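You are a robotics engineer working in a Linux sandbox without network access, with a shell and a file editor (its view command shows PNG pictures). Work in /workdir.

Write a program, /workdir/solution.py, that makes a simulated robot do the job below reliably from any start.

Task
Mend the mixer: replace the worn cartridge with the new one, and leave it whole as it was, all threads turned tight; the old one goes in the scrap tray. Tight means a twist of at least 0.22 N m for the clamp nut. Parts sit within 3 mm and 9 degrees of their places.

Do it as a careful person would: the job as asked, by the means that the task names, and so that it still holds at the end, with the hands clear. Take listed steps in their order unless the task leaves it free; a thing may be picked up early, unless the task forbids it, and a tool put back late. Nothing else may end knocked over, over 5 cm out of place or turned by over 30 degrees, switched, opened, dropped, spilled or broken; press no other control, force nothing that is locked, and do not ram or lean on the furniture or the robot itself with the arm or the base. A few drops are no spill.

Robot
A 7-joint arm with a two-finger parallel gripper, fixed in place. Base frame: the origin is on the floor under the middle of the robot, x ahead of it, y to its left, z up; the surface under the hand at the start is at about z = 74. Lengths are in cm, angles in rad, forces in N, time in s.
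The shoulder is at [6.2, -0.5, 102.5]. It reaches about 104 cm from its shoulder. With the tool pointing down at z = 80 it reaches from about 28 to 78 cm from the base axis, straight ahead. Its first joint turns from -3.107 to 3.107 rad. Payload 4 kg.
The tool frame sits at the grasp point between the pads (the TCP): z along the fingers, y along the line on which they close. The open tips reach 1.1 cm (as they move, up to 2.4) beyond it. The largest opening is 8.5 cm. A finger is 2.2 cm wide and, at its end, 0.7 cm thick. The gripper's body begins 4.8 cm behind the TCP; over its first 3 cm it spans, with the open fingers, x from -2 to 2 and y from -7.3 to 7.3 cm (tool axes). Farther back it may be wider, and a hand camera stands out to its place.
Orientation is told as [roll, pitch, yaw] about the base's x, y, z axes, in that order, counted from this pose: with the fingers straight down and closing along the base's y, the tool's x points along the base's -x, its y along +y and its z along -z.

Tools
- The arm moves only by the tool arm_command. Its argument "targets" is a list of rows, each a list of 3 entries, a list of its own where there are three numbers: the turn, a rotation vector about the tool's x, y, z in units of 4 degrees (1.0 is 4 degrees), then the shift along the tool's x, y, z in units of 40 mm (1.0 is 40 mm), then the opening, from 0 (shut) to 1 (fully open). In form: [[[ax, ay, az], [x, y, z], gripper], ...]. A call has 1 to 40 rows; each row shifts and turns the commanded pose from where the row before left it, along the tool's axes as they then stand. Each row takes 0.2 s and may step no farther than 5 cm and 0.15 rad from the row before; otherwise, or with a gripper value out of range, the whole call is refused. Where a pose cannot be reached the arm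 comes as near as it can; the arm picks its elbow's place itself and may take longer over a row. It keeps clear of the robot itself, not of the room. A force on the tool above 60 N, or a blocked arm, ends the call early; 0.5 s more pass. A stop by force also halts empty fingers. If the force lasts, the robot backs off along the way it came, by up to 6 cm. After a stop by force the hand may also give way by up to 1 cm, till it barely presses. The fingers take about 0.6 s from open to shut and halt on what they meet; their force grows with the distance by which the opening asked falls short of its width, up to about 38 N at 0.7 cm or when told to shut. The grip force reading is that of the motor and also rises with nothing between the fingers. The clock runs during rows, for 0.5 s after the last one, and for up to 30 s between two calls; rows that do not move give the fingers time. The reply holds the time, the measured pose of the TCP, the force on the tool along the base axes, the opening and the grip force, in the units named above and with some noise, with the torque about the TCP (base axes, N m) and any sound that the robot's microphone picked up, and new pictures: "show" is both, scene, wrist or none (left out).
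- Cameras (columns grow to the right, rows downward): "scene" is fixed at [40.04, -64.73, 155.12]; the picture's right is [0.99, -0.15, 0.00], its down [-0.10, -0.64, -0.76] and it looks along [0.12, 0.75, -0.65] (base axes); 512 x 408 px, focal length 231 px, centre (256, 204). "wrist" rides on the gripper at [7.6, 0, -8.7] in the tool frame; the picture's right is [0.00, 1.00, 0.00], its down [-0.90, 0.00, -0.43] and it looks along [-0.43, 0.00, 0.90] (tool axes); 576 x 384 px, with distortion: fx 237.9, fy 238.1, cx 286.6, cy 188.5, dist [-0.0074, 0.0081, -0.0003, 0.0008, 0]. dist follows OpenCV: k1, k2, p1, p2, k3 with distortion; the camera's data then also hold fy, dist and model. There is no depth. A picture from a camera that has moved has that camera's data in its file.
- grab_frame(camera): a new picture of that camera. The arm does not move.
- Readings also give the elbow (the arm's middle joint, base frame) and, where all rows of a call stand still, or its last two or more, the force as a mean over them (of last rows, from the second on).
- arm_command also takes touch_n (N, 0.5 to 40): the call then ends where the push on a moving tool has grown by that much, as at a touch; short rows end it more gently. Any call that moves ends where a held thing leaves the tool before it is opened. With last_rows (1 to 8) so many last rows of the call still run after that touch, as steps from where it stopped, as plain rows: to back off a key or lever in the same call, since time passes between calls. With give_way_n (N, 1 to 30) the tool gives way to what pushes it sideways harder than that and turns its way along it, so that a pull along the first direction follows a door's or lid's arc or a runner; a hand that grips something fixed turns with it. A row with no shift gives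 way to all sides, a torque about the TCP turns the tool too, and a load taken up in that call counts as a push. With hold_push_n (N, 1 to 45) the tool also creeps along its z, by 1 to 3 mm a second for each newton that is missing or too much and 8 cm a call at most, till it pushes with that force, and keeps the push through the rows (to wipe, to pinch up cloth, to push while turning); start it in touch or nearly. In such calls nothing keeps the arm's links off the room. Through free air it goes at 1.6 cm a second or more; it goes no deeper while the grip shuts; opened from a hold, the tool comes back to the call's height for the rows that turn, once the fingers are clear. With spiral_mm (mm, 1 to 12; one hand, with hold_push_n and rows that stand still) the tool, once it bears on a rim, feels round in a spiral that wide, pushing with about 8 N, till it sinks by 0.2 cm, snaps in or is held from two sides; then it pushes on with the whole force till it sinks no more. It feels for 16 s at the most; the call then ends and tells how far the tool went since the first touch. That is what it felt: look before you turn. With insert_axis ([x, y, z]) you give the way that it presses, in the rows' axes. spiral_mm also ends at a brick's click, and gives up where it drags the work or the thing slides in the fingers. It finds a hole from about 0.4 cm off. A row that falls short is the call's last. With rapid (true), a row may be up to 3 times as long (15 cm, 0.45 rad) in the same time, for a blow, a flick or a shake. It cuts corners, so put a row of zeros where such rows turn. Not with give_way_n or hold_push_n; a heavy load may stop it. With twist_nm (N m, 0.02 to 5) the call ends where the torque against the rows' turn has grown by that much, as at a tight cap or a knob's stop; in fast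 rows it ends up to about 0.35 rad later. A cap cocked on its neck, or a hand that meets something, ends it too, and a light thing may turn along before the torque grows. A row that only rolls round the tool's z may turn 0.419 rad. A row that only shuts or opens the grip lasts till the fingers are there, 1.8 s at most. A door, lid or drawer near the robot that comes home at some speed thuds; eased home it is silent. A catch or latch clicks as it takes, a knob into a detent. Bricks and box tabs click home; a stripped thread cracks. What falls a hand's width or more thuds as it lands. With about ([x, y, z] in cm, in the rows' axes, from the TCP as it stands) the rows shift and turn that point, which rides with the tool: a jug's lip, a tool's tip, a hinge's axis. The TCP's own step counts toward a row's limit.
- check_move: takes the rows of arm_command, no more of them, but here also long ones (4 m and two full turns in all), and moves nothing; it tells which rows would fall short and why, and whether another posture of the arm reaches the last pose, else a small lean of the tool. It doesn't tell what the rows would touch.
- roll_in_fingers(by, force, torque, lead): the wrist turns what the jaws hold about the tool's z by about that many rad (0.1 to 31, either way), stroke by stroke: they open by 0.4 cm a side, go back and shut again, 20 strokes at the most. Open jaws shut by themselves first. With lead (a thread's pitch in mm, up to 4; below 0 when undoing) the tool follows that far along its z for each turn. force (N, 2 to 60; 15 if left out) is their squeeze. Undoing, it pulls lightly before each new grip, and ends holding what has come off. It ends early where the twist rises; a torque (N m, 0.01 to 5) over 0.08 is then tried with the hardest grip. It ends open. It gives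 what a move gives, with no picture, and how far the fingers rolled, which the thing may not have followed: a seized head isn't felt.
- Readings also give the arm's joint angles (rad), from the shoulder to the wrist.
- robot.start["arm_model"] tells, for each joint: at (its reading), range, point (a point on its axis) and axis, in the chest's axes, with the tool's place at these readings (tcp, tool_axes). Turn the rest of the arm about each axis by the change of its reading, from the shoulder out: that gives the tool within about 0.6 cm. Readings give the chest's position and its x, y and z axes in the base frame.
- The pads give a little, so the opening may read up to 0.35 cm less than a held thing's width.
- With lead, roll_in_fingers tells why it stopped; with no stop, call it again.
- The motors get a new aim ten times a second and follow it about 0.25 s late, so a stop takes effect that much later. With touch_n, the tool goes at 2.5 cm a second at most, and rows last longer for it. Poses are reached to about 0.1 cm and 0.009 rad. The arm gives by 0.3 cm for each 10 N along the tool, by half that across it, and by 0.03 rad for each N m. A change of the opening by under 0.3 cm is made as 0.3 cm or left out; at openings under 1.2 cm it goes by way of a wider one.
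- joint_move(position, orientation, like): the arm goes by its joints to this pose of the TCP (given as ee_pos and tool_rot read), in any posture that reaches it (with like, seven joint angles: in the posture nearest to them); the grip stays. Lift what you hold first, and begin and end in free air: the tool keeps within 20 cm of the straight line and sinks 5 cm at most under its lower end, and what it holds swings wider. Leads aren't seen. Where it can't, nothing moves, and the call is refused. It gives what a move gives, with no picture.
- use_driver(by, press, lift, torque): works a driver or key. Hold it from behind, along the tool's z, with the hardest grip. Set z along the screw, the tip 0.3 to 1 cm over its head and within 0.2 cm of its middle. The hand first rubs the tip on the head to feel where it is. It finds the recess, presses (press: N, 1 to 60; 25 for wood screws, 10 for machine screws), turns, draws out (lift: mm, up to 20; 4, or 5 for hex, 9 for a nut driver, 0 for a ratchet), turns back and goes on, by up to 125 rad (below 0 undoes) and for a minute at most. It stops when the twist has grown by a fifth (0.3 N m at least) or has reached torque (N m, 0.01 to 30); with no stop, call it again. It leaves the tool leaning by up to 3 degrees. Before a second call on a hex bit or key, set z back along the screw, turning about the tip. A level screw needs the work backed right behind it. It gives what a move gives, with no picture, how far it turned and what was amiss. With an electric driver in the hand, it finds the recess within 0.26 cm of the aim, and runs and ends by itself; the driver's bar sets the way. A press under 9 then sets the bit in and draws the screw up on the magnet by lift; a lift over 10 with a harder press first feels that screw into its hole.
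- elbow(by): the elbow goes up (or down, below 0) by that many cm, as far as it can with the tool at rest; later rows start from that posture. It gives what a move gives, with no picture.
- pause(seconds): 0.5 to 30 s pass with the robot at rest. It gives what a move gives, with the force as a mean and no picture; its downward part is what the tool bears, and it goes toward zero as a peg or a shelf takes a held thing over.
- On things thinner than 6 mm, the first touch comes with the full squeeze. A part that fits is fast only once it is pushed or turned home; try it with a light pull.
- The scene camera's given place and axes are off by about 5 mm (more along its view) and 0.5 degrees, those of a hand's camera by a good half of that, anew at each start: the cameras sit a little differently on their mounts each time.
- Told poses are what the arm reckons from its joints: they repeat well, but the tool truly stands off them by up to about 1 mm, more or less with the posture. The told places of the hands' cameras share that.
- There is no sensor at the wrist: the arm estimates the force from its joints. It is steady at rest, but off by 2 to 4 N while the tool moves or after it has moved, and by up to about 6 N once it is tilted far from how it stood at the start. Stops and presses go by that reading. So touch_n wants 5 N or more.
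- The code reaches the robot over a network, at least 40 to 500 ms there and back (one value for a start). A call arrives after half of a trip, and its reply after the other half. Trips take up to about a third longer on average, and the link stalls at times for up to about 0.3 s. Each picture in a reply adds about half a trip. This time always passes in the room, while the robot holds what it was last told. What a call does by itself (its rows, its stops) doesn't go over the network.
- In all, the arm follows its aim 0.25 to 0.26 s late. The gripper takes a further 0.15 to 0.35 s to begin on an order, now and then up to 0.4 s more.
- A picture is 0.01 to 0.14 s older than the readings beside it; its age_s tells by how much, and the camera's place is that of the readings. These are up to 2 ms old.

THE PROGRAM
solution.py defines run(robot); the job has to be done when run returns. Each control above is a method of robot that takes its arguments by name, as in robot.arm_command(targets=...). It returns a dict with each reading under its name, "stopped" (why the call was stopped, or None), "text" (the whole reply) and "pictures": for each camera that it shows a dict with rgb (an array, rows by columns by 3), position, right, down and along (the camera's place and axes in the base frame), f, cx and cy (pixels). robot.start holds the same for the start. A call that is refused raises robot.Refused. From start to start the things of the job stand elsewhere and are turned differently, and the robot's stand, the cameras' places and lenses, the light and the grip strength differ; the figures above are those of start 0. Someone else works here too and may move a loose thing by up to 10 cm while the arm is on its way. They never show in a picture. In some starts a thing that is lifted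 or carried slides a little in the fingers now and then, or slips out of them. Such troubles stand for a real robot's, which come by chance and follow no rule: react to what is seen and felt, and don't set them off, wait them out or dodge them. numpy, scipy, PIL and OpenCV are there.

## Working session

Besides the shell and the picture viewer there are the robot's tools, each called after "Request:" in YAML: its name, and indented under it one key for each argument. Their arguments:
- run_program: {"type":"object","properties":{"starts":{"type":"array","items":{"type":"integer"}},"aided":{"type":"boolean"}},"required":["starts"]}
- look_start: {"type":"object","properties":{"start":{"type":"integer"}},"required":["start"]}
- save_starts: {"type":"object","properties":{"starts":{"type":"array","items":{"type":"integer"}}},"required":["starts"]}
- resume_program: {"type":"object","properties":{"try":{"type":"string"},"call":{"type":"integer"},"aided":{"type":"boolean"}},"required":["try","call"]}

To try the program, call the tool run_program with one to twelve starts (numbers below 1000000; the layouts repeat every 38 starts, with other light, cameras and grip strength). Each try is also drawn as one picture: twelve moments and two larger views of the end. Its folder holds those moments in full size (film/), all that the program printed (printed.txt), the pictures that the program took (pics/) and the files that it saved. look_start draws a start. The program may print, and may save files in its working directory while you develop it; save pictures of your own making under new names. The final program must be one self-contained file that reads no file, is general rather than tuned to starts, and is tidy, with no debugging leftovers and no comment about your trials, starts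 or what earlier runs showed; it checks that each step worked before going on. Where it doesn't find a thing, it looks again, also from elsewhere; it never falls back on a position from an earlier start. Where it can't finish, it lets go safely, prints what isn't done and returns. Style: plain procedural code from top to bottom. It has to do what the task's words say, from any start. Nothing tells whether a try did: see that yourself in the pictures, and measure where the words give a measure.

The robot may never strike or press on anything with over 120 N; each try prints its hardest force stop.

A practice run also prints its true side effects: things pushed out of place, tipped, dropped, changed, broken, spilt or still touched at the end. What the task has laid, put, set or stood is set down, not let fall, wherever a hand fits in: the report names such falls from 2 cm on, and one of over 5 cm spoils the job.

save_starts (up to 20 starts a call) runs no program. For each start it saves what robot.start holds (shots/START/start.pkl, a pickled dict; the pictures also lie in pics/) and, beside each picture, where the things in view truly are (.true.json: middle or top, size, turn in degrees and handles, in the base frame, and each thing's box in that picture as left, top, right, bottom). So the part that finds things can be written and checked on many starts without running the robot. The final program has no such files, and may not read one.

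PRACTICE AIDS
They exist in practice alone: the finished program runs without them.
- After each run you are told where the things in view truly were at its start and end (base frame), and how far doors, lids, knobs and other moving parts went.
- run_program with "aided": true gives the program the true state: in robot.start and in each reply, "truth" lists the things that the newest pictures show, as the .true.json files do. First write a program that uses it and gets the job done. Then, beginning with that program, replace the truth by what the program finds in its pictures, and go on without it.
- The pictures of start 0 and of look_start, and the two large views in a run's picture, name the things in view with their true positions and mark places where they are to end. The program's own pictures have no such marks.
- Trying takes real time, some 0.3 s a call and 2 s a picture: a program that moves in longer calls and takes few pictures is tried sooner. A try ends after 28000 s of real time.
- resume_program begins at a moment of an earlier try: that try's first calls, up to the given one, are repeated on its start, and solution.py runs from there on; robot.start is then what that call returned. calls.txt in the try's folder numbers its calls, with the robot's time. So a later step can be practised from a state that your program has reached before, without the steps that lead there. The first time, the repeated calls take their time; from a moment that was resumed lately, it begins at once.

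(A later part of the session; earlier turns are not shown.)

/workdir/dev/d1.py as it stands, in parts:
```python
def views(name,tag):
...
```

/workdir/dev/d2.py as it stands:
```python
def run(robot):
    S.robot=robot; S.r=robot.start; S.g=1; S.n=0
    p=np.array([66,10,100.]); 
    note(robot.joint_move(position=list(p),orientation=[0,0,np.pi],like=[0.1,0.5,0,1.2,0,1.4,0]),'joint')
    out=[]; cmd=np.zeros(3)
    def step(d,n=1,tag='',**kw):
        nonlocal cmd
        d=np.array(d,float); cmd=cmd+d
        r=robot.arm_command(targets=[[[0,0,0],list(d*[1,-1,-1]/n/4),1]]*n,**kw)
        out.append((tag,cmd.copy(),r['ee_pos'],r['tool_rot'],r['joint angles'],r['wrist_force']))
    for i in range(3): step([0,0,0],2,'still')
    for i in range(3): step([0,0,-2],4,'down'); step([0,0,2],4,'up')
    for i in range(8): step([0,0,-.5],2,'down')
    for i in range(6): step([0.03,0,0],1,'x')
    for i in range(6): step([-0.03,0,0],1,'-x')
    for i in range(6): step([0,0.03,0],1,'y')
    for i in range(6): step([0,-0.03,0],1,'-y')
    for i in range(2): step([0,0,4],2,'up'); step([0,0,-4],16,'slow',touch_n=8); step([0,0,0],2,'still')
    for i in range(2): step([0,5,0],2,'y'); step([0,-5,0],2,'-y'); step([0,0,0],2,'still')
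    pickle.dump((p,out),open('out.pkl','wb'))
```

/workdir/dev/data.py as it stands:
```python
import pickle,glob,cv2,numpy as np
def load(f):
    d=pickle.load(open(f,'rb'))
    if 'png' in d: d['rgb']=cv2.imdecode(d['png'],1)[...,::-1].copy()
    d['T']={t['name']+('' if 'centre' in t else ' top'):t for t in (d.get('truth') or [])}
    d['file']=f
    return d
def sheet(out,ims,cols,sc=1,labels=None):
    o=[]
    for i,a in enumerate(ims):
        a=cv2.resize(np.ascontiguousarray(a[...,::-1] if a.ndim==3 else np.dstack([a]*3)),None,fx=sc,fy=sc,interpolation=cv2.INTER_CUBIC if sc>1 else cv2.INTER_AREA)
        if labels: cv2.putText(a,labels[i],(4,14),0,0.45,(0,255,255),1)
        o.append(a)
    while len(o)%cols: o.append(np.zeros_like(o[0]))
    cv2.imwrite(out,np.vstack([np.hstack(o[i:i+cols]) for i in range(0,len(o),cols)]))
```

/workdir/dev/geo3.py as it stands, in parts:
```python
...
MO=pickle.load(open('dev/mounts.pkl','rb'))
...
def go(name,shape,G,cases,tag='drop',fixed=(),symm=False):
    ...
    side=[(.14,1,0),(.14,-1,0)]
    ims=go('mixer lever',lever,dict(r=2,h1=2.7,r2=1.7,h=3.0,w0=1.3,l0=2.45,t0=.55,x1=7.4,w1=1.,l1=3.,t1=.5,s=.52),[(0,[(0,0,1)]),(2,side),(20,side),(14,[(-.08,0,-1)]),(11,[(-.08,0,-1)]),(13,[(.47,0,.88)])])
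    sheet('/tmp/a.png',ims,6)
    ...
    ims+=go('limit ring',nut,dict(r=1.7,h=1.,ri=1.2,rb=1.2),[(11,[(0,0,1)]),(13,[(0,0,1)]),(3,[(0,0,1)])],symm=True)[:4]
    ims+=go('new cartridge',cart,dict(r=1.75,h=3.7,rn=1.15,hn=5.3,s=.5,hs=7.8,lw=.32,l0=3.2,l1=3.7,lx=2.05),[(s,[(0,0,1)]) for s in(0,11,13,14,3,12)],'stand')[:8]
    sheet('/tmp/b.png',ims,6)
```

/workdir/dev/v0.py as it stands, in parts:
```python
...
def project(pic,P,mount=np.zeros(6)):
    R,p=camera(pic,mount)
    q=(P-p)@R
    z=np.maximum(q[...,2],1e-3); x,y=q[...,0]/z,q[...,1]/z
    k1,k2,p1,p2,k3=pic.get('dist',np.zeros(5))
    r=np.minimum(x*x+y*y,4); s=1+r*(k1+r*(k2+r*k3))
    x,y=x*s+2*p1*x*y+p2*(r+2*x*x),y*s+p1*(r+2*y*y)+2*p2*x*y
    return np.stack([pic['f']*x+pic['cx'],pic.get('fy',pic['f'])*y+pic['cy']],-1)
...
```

View /tmp/b.png

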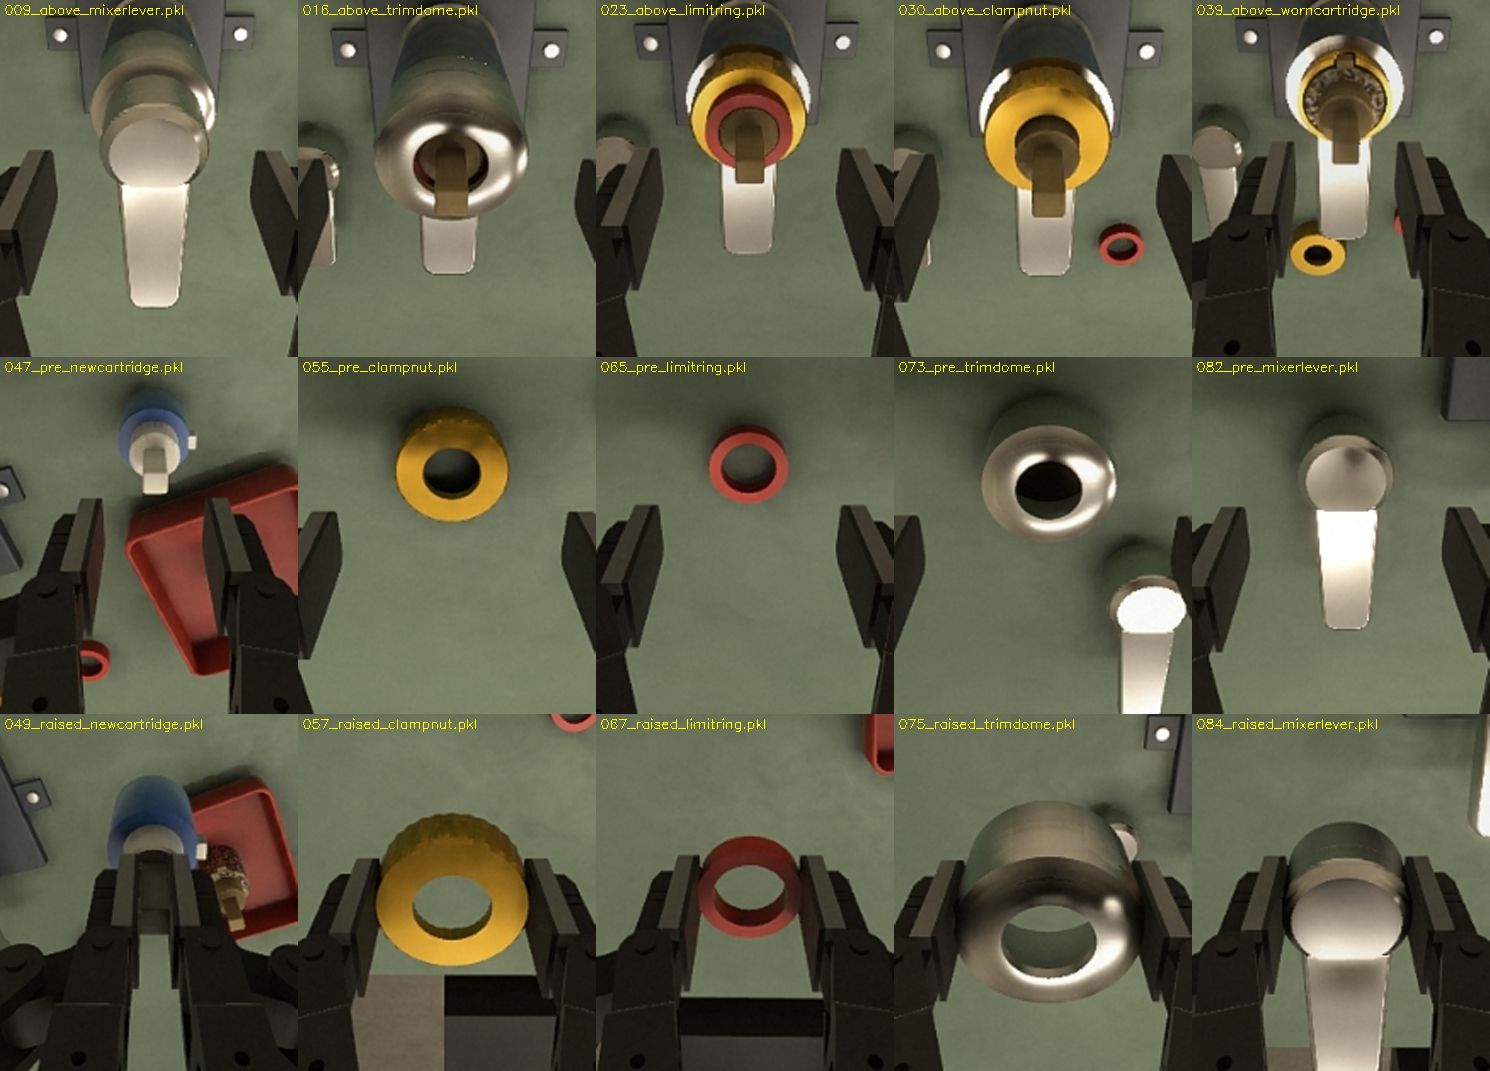

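```bash
cd /workdir && rm -f /tmp/a.png /tmp/b.png && python3 - <<'EOF'
import sys; sys.path.insert(0,'dev')
from geo3 import *
ims=go('new cartridge',cart,dict(r=1.75,h=3.7,rn=1.15,hn=5.3,s=.5,hs=7.8,lw=.32,l0=3.2,l1=3.7,lx=2.05),[(s,[(0,0,1)]) for s in(0,11,13,14,3,8)],'stand')[:6]
side=[(.14,1,0),(.14,-1,0)]
go('mixer lever',lever,dict(r=2,h1=2.5,r2=1.7,h=2.8,w0=1.34,l0=2.2,t0=.5,x1=7.4,w1=1.03,l1=2.96,t1=.45,s=.52),[(0,[(0,0,1)]),(2,side),(14,[(-.08,0,-1)]),(11,[(-.08,0,-1)]),(13,[(.47,0,.88)])])
for f in ('runs/015_start13/*drop_lownadir_worn*','runs/015_start25/*drop_side_worn*','runs/015_start8/*drop_low_clampnut*','runs/015_start8/*drop_low_limit*','runs/015_start14/*drop_nadir_clamp*','runs/015_start13/*empty*'):
    g=sorted(glob.glob(f))
    if not g: continue
    d=load(g[0]); n=[k for k in d['T'] if k.replace(' ','') in g[0]]
    c=np.array(d['T'][n[0]]['centre']) if n else np.r_[MO[13][:2],84.5]
    uv=project(d,c); r=4.5*238/np.linalg.norm(d['position']-c); sc=125/r
    ims.append(cv2.warpAffine(d['rgb'],np.float32([[sc,0,125-sc*uv[0]],[0,sc,125-sc*uv[1]]]),(250,250),flags=cv2.INTER_CUBIC))
sheet('/tmp/b.png',ims,6)
EOF
```

```text
new cartridge r 1.75(0.01) h 3.78(0.05) rn 1.16(0.01) hn 5.29(0.07) s 0.47(0.01) hs 7.77(0.05) lw 0.34(0.02) l0 3.20(0.12) l1 3.74(0.10) lx 2.04(0.02)
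  ups (0.0, 0.0, 1.0)
mixer lever r 1.92(0.01) h1 2.47(0.11) r2 1.73(0.02) h 2.69(0.03) w0 1.35(0.02) l0 2.13(0.04) t0 0.47(0.06) x1 7.36(0.03) w1 1.06(0.02) l1 2.92(0.06) t1 0.45(0.07) s 0.52(0.02)
  ups (-0.08, -0.0, -1.0) (0.13, -0.99, -0.02) (0.0, -0.0, 1.0) (0.44, -0.0, 0.9)
```

View /tmp/b.png

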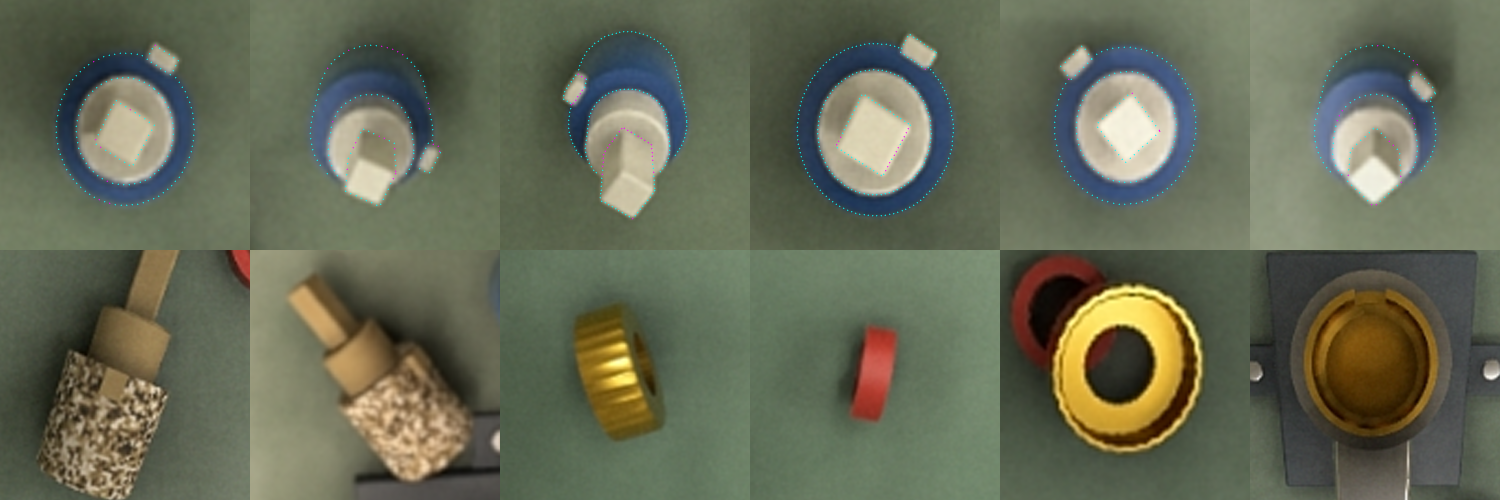

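```bash
mkdir -p /workdir/src && cd /workdir && cat > src/p1_model.py <<'EOF'
"""Mend the mixer: strip it, scrap the worn cartridge, fit the new one and build it up again.

Lengths are in cm and angles in rad. A pose is a 4 x 4 matrix in the base frame. A part's own frame has
its origin in the middle of its foot, z up its axis and x toward the back of the mixer, away from the spout.
"""
from types import SimpleNamespace

import cv2
import numpy as np
from numpy.linalg import inv, norm
from scipy.spatial.transform import Rotation

TABLE = 74.0                            # height of the table top
TRAVEL = 19.5                           # tool height over the table at which it and its load clear the mixer
SHOULDER = np.array([6.2, 0.0, 102.5])
UPPER_ARM, FOREARM, HAND = 42.1, 31.4, 31.0
UP = np.array([0.0, 0.0, 1.0])
NUT_PITCH_MM, NUT_TORQUE = 2, 0.35

GREEN, SLATE, PALE, RED, BRASS, BLUE, HOLE, OTHER, UNSEEN = range(9)
# log(red / green) and log(blue / green) of each colour, once the table's green is scaled to grey
HUES = [(GREEN, 0, 0), (SLATE, 0.07, 0.2), (PALE, 0.15, 0.04), (PALE, 0.28, -0.22),
        (RED, 0.7, 0.05), (BRASS, 0.36, -0.8), (BLUE, -0.15, 0.5)]

state = SimpleNamespace()               # the robot, its last reading and what is known of the scene


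# ---------------------------------------------------------------- geometry

def rigid(turn=(0, 0, 0), shift=(0, 0, 0)):
    pose = np.eye(4)
    pose[:3, :3] = Rotation.from_rotvec(turn).as_matrix()
    pose[:3, 3] = shift
    return pose


def apply(pose, points):
    return np.asarray(points) @ pose[:3, :3].T + pose[:3, 3]


def shifted(pose, shift):
    return rigid(shift=shift) @ pose


def unit(vector):
    return np.asarray(vector) / norm(vector)


def wrap(angle):
    return (angle + np.pi) % (2 * np.pi) - np.pi


def turns(count):
    return np.arange(count) * 2 * np.pi / count


def drum(*profile, y=0.0):
    """Corners of a round body, from pairs of radius and height."""
    a = turns(48)
    return np.vstack([np.column_stack([r * np.cos(a), y + r * np.sin(a), z + 0 * a]) for r, z in profile])


def slab(*sections, y=0.0):
    """Corners of a body along x, from sections of x, half width, bottom and top."""
    return np.array([(x, y + side * half, z) for x, half, *heights in sections
                     for side in (-1, 1) for z in heights])


def raised(shape, height):
    return [(colour, corners + height * UP) for colour, corners in shape]


def corners_of(shape):
    return np.vstack([corners for _, corners in shape])


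def resting(shape, up, place, yaw=0.0):
    """The pose of a shape that lies on the table at a place, with its own direction `up` upward."""
    tip = Rotation.align_vectors([UP], [unit(up)])[0].as_rotvec()
    pose = rigid(yaw * UP) @ rigid(tip)
    return shifted(pose, [place[0], place[1], TABLE - apply(pose, corners_of(shape))[:, 2].min()])


# ---------------------------------------------------------------- the things of the job
# A shape is a list of convex pieces, each with its colour.

def cartridge(colour):
    return [(colour, drum((1.75, 0), (1.75, 3.75))), (PALE, drum((1.15, 3.75), (1.15, 5.3))),
            (PALE, slab((0.48, 0.48, 5.3, 7.75), (-0.48, 0.48, 5.3, 7.75))),
            (PALE, slab((1.7, 0.34, 3.2, 3.75), (2.05, 0.34, 3.2, 3.75)))]


LEVER = [(PALE, drum((1.95, 0), (1.95, 2.5), (1.7, 2.75))),
         (PALE, slab((-1.6, 1.35, 2.15, 2.65), (-7.1, 1.05, 2.95, 3.4), (-7.38, 0.75, 2.95, 3.4))),
         (HOLE, slab((0.52, 0.52, -0.01), (-0.52, 0.52, -0.01)))]
DOME = [(PALE, drum((2.74, 0), (2.74, 2.3), (2.6, 3.1), (1.8, 3.27))), (HOLE, drum((1.28, 3.28)))]
RING = [(RED, drum((1.7, 0), (1.7, 0.95))), (HOLE, drum((1.2, 0.96)))]
NUT = [(BRASS, drum((2.35, 0), (2.35, 1.65))), (HOLE, drum((1.2, 1.66)))]
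TRAY = [(RED, slab((5.3, 6.3, 0, 3), (-5.3, 6.3, 0, 3)))]
PLATE = [(SLATE, slab((5, 5.04, 0, 0.8), (-6.04, 5.04, 0, 0.8)))]
PLATE += [(SLATE, slab((1.14, 1.12, 0, 0.37), (-1.14, 1.12, 0, 0.37), y=y)) for y in (-6.1, 6.1)]
PLATE += [(PALE, drum((0.46, 0.6), y=y)) for y in (-6.24, 6.24)]
BODY = [(OTHER, drum((3.2, 0.8), (2.8, 9.5), (2.2, 10.7))), (OTHER, slab((-2, 2.2, 5, 9), (-13, 1.9, 6, 9.5)))]
MIXER = PLATE + BODY + [(OTHER, corners) for _, corners in raised(DOME[:1], 9.5) + raised(LEVER[:2], 12.85)]
OPENED_MIXER = PLATE + BODY + [(BRASS, drum((2.32, 11.3))), (RED, drum((1.7, 11.3), (1.7, 12.3))),
                               (PALE, drum((1.2, 12.31))), raised(cartridge(PALE), 7.0)[2]]


def rest(up, across, centre, depth, width, then=None, spins=1):
    """A way in which a part lies, and how it is gripped then; all in the part's frame.

    The fingers close along `across` on `centre`, which is `depth` beyond the TCP and `width` wide. The grip
    fits `spins` ways round the part's axis. `then` is turned upward next, on the way to standing upright.
    """
    return SimpleNamespace(up=unit(up), across=unit(across), centre=np.array(centre, float), depth=depth,
                           width=width, then=then, spins=spins)


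def round_rests(height, depth, width):
    middle = (0, 0, height)
    return [rest(UP, (0, 1, 0), middle, depth, width, spins=12),
            rest((1, 0, 0), (0, 1, 0), middle, depth, width, then=UP),
            rest(-UP, (0, 1, 0), middle, depth, width, then=(1, 0, 0), spins=12)]


CARTRIDGE_RESTS = [rest(UP, (0, 1, 0), (0, 0, 6.55), 1.3, 1.0, spins=4),
                   rest((1, 0, 0), (0, 1, 0), (0, 0, 1.9), 1.4, 3.5, then=UP)]
LEVER_RESTS = [rest(UP, (0, 1, 0), (0, 0, 1.4), 1.4, 4.0),
               rest((0.45, 0, 0.89), (0, 1, 0), (0, 0, 1.7), 1.4, 4.0, then=UP),
               rest((-0.08, 0, -1), (1, 0, 0), (0, 0, 0.8), 1.85, 4.0, then=(0, 1, 0))]
LEVER_RESTS += [rest((0.13, side, 0), (0.14, 0, 1), (-4.2, 0, 2.8), 1.3, 0.5, then=(-0.12, 0.45 * side, 0.89))
                for side in (-1, 1)]

# seat: the height of the part's foot in the mixer; the first of its rests is the upright one
PARTS = {
    'lever': SimpleNamespace(shape=LEVER, seat=12.85, rests=LEVER_RESTS),
    'trim dome': SimpleNamespace(shape=DOME, seat=9.5, rests=round_rests(1.5, 1.1, 5.5)),
    'limit ring': SimpleNamespace(shape=RING, seat=11.3, rests=round_rests(0.55, 2.0, 3.4)[:2]),
    'clamp nut': SimpleNamespace(shape=NUT, seat=9.6, rests=round_rests(0.85, 1.65, 4.75)),
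    'worn cartridge': SimpleNamespace(shape=cartridge(PALE), seat=7.0, rests=CARTRIDGE_RESTS),
    'new cartridge': SimpleNamespace(shape=cartridge(BLUE), seat=7.0, rests=CARTRIDGE_RESTS),
}


EOF
cat > src/p2_vision.py <<'EOF'
# ---------------------------------------------------------------- pictures

def prepared(picture):
    """A picture with its camera's pose, a colour class for each pixel and tones for finding edges."""
    rgb = picture['rgb'].astype(np.float32)
    smooth = cv2.GaussianBlur(rgb, (0, 0), 0.7)
    red, green, blue = np.moveaxis(smooth, 2, 0)
    greenish = (green > 1.02 * red) & (green > 1.08 * blue) & (green > 50)
    level = np.log(smooth / (np.median(smooth[greenish], axis=0) if greenish.any() else 100) + 0.04)
    redness, blueness = level[..., 0] - level[..., 1], level[..., 2] - level[..., 1]
    nearest = np.argmin([1.7 * (redness - r) ** 2 + (blueness - b) ** 2 for _, r, b in HUES], axis=0)
    colours = np.uint8([hue[0] for hue in HUES])[nearest]
    colours[(colours == SLATE) & (level[..., 1] > 0)] = PALE
    colours[228:] = UNSEEN              # the fingers fill the lower part of the hand camera's view
    pose = np.eye(4)
    pose[:3] = np.column_stack([picture[key] for key in ('right', 'down', 'along', 'position')])
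    tones = rgb @ np.float32([[0.35, 1.5, 0], [0.45, -1.5, -1], [0.2, 0, 1]])
    return dict(picture, pose=pose, colours=colours, tones=tones)


def eye_of(view):
    return (view['pose'] @ state.mount)[:3, 3]


def project(view, points):
    """Pixels of points in the base frame."""
    seen = apply(inv(view['pose'] @ state.mount), points)
    x, y = np.moveaxis(seen[..., :2] / np.maximum(seen[..., 2:], 0.01), -1, 0)
    k1, k2, p1, p2, k3 = view.get('dist', np.zeros(5))
    r2 = np.minimum(x * x + y * y, 4)
    swell = 1 + r2 * (k1 + r2 * (k2 + r2 * k3))
    x, y = (x * swell + 2 * p1 * x * y + p2 * (r2 + 2 * x * x),
            y * swell + 2 * p2 * x * y + p1 * (r2 + 2 * y * y))
    return np.stack([view['f'] * x + view['cx'], view.get('fy', view['f']) * y + view['cy']], axis=-1)


def sample(image, pixels, outside=0, how=cv2.INTER_NEAREST):
    pixels = np.clip(pixels, -9, 9999).astype(np.float32)
    return cv2.remap(image, pixels, None, how, borderValue=outside)


def table_grid(centre, half, cell):
    steps = np.arange(-round(half / cell), round(half / cell) + 1) * cell
    x, y = np.meshgrid(centre[0] + steps, centre[1] + steps)
    return np.dstack([x, y, TABLE + 0 * x])


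def fill(image, pixels, value):
    """Fills the convex hull of some pixels and gives the hull's corners by their numbers."""
    hull = cv2.convexHull(pixels.astype(np.float32), returnPoints=False)[:, 0]
    cv2.fillConvexPoly(image, np.round(np.clip(pixels[hull], -9999, 9999) * 16).astype(np.int32), value, shift=4)
    return hull


def far_to_near(shape, pose, eye):
    """The pieces in the order of painting. A round hole shows from both ends of the part."""
    eye = apply(inv(pose), eye)
    end_on = abs(unit(eye)[2]) > 0.85
    return sorted(shape, key=lambda piece: 0 if end_on and piece[0] == HOLE and len(piece[1]) > 4
                  else -norm(piece[1].mean(axis=0) - eye))


def match(view, shape, poses, radius, cell=0.2):
    """Slides each pose over the table, up to `radius`, and gives (score, pose) where the colours agree best."""
    eye, corners = eye_of(view), corners_of(shape)

    def shadow(points):
        return (eye + (points - eye) * (eye[2] - TABLE) / (eye[2] - points[:, 2:]))[:, :2]

    shadows = shadow(np.vstack([apply(pose, corners) for pose in poses]))
    centre = (shadows.min(axis=0) + shadows.max(axis=0)) / 2
    half, reach = round((abs(shadows - centre).max() + 1.5) / cell), round(radius / cell)
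    plan = sample(view['colours'], project(view, table_grid(centre, (half + reach) * cell, cell)), UNSEEN)
    best = -1, poses[0]
    for pose in poses:
        pieces = far_to_near(shape, pose, eye)
        label = np.zeros((2 * half + 1, 2 * half + 1), np.uint8)
        for number, (_, points) in enumerate(pieces, 1):
            fill(label, (shadow(apply(pose, points)) - centre) / cell + half, number)
        gap = cv2.distanceTransform(np.uint8(label == 0), cv2.DIST_L2, 3) * cell
        areas = [(GREEN, (gap > 0.2) & (gap < 1.2))]
        areas += [(colour, label == number) for number, (colour, _) in enumerate(pieces, 1) if colour < HOLE]
        stamps = {}
        for colour, area in areas:
            stamps[colour] = stamps.get(colour, 0) + np.float32(area / np.sqrt(max(area.sum(), 1)))
        scores = np.prod([cv2.matchTemplate(np.float32(plan == colour), stamp, cv2.TM_CCORR) / max(stamp.sum(), 1e-6)
                          for colour, stamp in stamps.items()], axis=0)
        _, score, _, spot = cv2.minMaxLoc(cv2.GaussianBlur(scores, (0, 0), 0.7))
        if score > best[0]:
            nearer = (eye[2] - apply(pose, corners)[:, 2].mean()) / (eye[2] - TABLE)
            best = score, shifted(pose, [*(np.subtract(spot, reach) * cell * nearer), 0])
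    return best


def outline(view, shape, pose):
    """Points on the edges that a shape shows in a view (in its own frame), and their normals in the picture."""
    pieces = far_to_near(shape, pose, eye_of(view))
    label = np.zeros(view['colours'].shape, np.uint8)
    found = []
    for number, (_, corners) in enumerate(pieces, 1):
        pixels = project(view, apply(pose, corners))
        hull = fill(label, pixels, number)
        hull = np.append(hull, hull[0])
        length = np.append(0, np.cumsum(norm(np.diff(pixels[hull], axis=0), axis=1)))
        along = np.arange(0, min(length[-1], 1500), 1.5)
        points = np.column_stack([np.interp(along, length, values) for values in corners[hull].T])
        side = np.diff(pixels[hull], axis=0)[np.searchsorted(length, along, 'right') - 1]
        found.append((points, side[:, ::-1] * [1, -1] / norm(side, axis=1, keepdims=True), number + 0 * along))
    points, normals, own = (np.concatenate(values) for values in zip(*found))
    own, pixels = own.astype(int), project(view, apply(pose, points))
    inside, outside = (sample(label, (pixels + step * normals)[None], 255)[0] for step in (-1.5, 1.5))
    colours = np.full(256, GREEN)
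    colours[1:len(pieces) + 1] = [colour for colour, _ in pieces]
    shown = (inside == own) & (outside < own) & (colours[outside] != colours[own]) & (colours[own] != OTHER)
    return points[shown], normals[shown]


def edge_slopes(view, pixels, normals):
    """How sharply the picture changes across edge points."""
    ahead, behind = (sample(view['tones'], pixels + step * normals[:, None], 0, cv2.INTER_CUBIC) for step in (1, -1))
    return norm(ahead - behind, axis=2)


def nearest_edges(view, pixels, normals, reach, slide):
    """For points of an outline, the nearest edge in the picture and a weight for its clearness.

    With `slide`, the outline as a whole is first slid by up to so many pixels to where it fits best.
    """
    if slide:
        shifts = np.mgrid[-slide:slide + 1, -slide:slide + 1].reshape(2, -1).T
        fits = np.minimum(edge_slopes(view, pixels[:, None] + shifts, normals), 50).sum(axis=0)
        pixels = pixels + shifts[fits.argmax()]
    steps = np.arange(-reach - 0.25, reach + 0.3, 0.25)
    slopes = edge_slopes(view, pixels[:, None] + normals[:, None] * steps[:, None], normals)
    before, here, after, steps = slopes[:, :-2], slopes[:, 1:-1], slopes[:, 2:], steps[1:-1]
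    merit = np.where((here >= before) & (here > after), np.sqrt(here) * np.exp(-0.5 * (steps / reach) ** 2), 0)
    peak = np.arange(len(pixels)), merit.argmax(axis=1)
    bend = np.maximum(2 * here[peak] - before[peak] - after[peak], 1e-3)
    offsets = steps[peak[1]] + np.clip(0.125 * (after[peak] - before[peak]) / bend, -0.2, 0.2)
    return pixels + offsets[:, None] * normals, np.clip((here[peak] - 4) / 20, 0, 1) * (merit[peak] > 0)


def fit(views, shape, pose, spread, slide=0, calibrate=False):
    """Moves a shape till its outline lies on the edges in the views; gives the share that does, and the pose.

    `spread` is how far the pose may be off: turns about and shifts along the base's x, y and z.
    With `calibrate`, the camera's error on its mount is fitted too and kept.
    """
    spread = np.append(spread, [0.004] * 3 + [0.3] * 3 if calibrate else [])

    def posed(guess):
        change = guess * spread
        if calibrate:
            state.mount = rigid(change[6:9], change[9:])
        return rigid(change[:3], pose[:3, 3] + change[3:6]) @ shifted(pose, -pose[:3, 3])

    def misses(guess):
        moved = posed(guess)
        return np.concatenate([((project(view, apply(moved, points)) - edges) * normals).sum(axis=1)
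                               for view, points, normals, edges, _ in found])

    guess = np.zeros(len(spread))
    for reach in (3.5, 2.5, 2, 1.5, 1.5):
        moved, found = posed(guess), []
        for view in views:
            points, normals = outline(view, shape, moved)
            if len(points):
                pixels = project(view, apply(moved, points))
                found.append((view, points, normals, *nearest_edges(view, pixels, normals, reach, slide)))
        if not found:
            return 0, pose
        miss, clearness = misses(guess), np.concatenate([entry[-1] for entry in found])
        slopes = np.column_stack([misses(guess + 1e-3 * step) - miss for step in np.eye(len(guess))]) / 1e-3
        step, weights, slide = 0 * guess, clearness / 4, 0
        for _ in range(8):
            step = -np.linalg.solve(slopes.T @ (slopes * weights[:, None]) + np.eye(len(guess)),
                                    slopes.T @ (weights * miss) + guess)
            weights = clearness / 4 / (1 + ((miss + slopes @ step) / (0.35 * reach)) ** 2) ** 2
        guess = guess + step
    return np.mean(clearness * (abs(misses(guess)) < 1)), posed(guess)


ON_TABLE = (1e-4, 1e-4, 0.1, 0.5, 0.5, 1e-3)


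def ways_to_lie(shape, way, place):
    """Poses of a part that lies in one way at a place, for every heading that looks different."""
    return [resting(shape, way.up, place, yaw) for yaw in turns(1 if way.spins == 12 else 36)]


def identify(views, part, place):
    """How a part lies that is near a place in the views: (merit, way, pose)."""
    results = []
    for way in part.rests:
        _, pose = match(views[0], part.shape, ways_to_lie(part.shape, way, place), 7, 0.15)
        pose = match(views[0], part.shape, [pose], 1, 0.1)[1]
        share, pose = fit(views, part.shape, pose, ON_TABLE)
        colour = max(match(view, part.shape, [pose], 0.1, 0.1)[0] for view in views)
        results.append((share * np.sqrt(max(colour, 0)), way, pose))
        log('   way', np.round(way.up, 1), round(share, 2), round(colour, 2), np.round(pose[:2, 3], 2))  #DEV
    return max(results, key=lambda result: result[0])


EOF
cat > dev/off.py <<'EOF'
import sys,time,json; sys.path.insert(0,'dev')
from data import *
np.set_printoptions(precision=2,suppress=True,linewidth=200)
LOG=[]
def log(*a): LOG.append(' '.join(map(str,a)))
exec(open('src/p1_model.py').read()+open('src/p2_vision.py').read())
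state.mount=np.eye(4)
TN={'lever':'mixer lever'}
def ov(view,shape,pose,n=250,pad=12):
    pts,nr=outline(view,shape,pose); uv=project(view,apply(pose,pts))
    al=project(view,apply(pose,corners_of(shape))); c=(al.min(0)+al.max(0))/2; h=(al.max(0)-al.min(0)).max()/2+pad; sc=n/2/h
    a=cv2.warpAffine(view['rgb'],np.float32([[sc,0,n/2-sc*c[0]],[0,sc,n/2-sc*c[1]]]),(n,n),flags=cv2.INTER_CUBIC)
    for p in np.round((uv-c)*sc+n/2).astype(int):
        if 0<=p.min() and p.max()<n: a[p[1],p[0]]=(0,255,255)
    return a
def truth_mixer(s):
    T={t['name']:t for c in('scene','wrist') for t in json.load(open(f'shots/{s%38}/pics/000_{c}.true.json'))['things'] if 'centre' in t}
    m=T['trim dome']; return rigid(np.radians(m['yaw']+90)*UP,[*m['centre'][:2],74]),T
EOF
python3 - <<'EOF'
import sys; sys.path.insert(0,'dev')
from off import *
for s in range(38):
    st=pickle.load(open(f'shots/{s}/start.pkl','rb')); v=prepared(st['pictures']['wrist']); M,T=truth_mixer(s)
    t0=time.time(); sc,p=match(v,PLATE[:1],[resting(PLATE,UP,(20,0),a) for a in (0,np.pi/4)],80,0.5)
    print(s,round(sc,2),p[:2,3]-M[:2,3],'row',int(project(v,M[:3,3])[1]),end=' | ' if s%4<3 else '\n')
EOF
```

```text
0 0.08 [-8.85 -2.11] row 239 | 1 0.02 [ -9.78 -13.47] row 241 | 2 0.1 [-7.87 -4.05] row 236 | 3 0.23 [-2.81 -0.07] row 215
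4 0.19 [-3.86 -0.53] row 218 | 5 0.0 [-43.     0.85] row 251 | 6 0.25 [-1.82  1.95] row 198 | 7 0.04 [-14.78  -7.97] row 245
8 0.01 [-39.11  48.96] row 287 | 9 0.27 [-2.81 -0.03] row 216 | 10 0.0 [-38.13 -18.87] row 257 | 11 0.2 [-3.87 -0.13] row 219
12 0.01 [-42.09   6.46] row 256 | 13 0.2 [-2.33  1.  ] row 219 | 14 0.02 [-42.5  -12.42] row 255 | 15 0.18 [-4.39 -0.04] row 223
16 0.11 [-8.31 -3.62] row 234 | 17 0.22 [-3.89 -0.53] row 219 | 18 0.24 [-3.29  0.47] row 218 | 19 0.19 [-4.39 -0.53] row 223
20 0.26 [-1.48  2.44] row 130 | 21 0.08 [-43.99   3.94] row 236 | 22 0.05 [-10.83  -5.11] row 242 | 23 0.14 [-4.37 -0.07] row 232
24 0.17 [-4.89  0.01] row 225 | 25 0.01 [-39.85  25.73] row 257 | 26 0.02 [-43.07 -12.97] row 249 | 27 0.32 [-3.79 -2.59] row 218
28 0.08 [-8.32 -0.03] row 237 | 29 0.04 [-16.24  -5.95] row 254 | 30 0.26 [-3.3  -0.03] row 216 | 31 0.26 [-2.81 -0.11] row 215
32 0.26 [-2.31 -5.45] row 214 | 33 0.13 [-6.84  0.46] row 232 | 34 0.01 [-36.65  -2.56] row 246 | 35 0.0 [-47.54 -15.37] row 285
36 0.19 [-4.79  4.89] row 222 | 37 0.05 [-9.32 -0.03] row 242 | 
```

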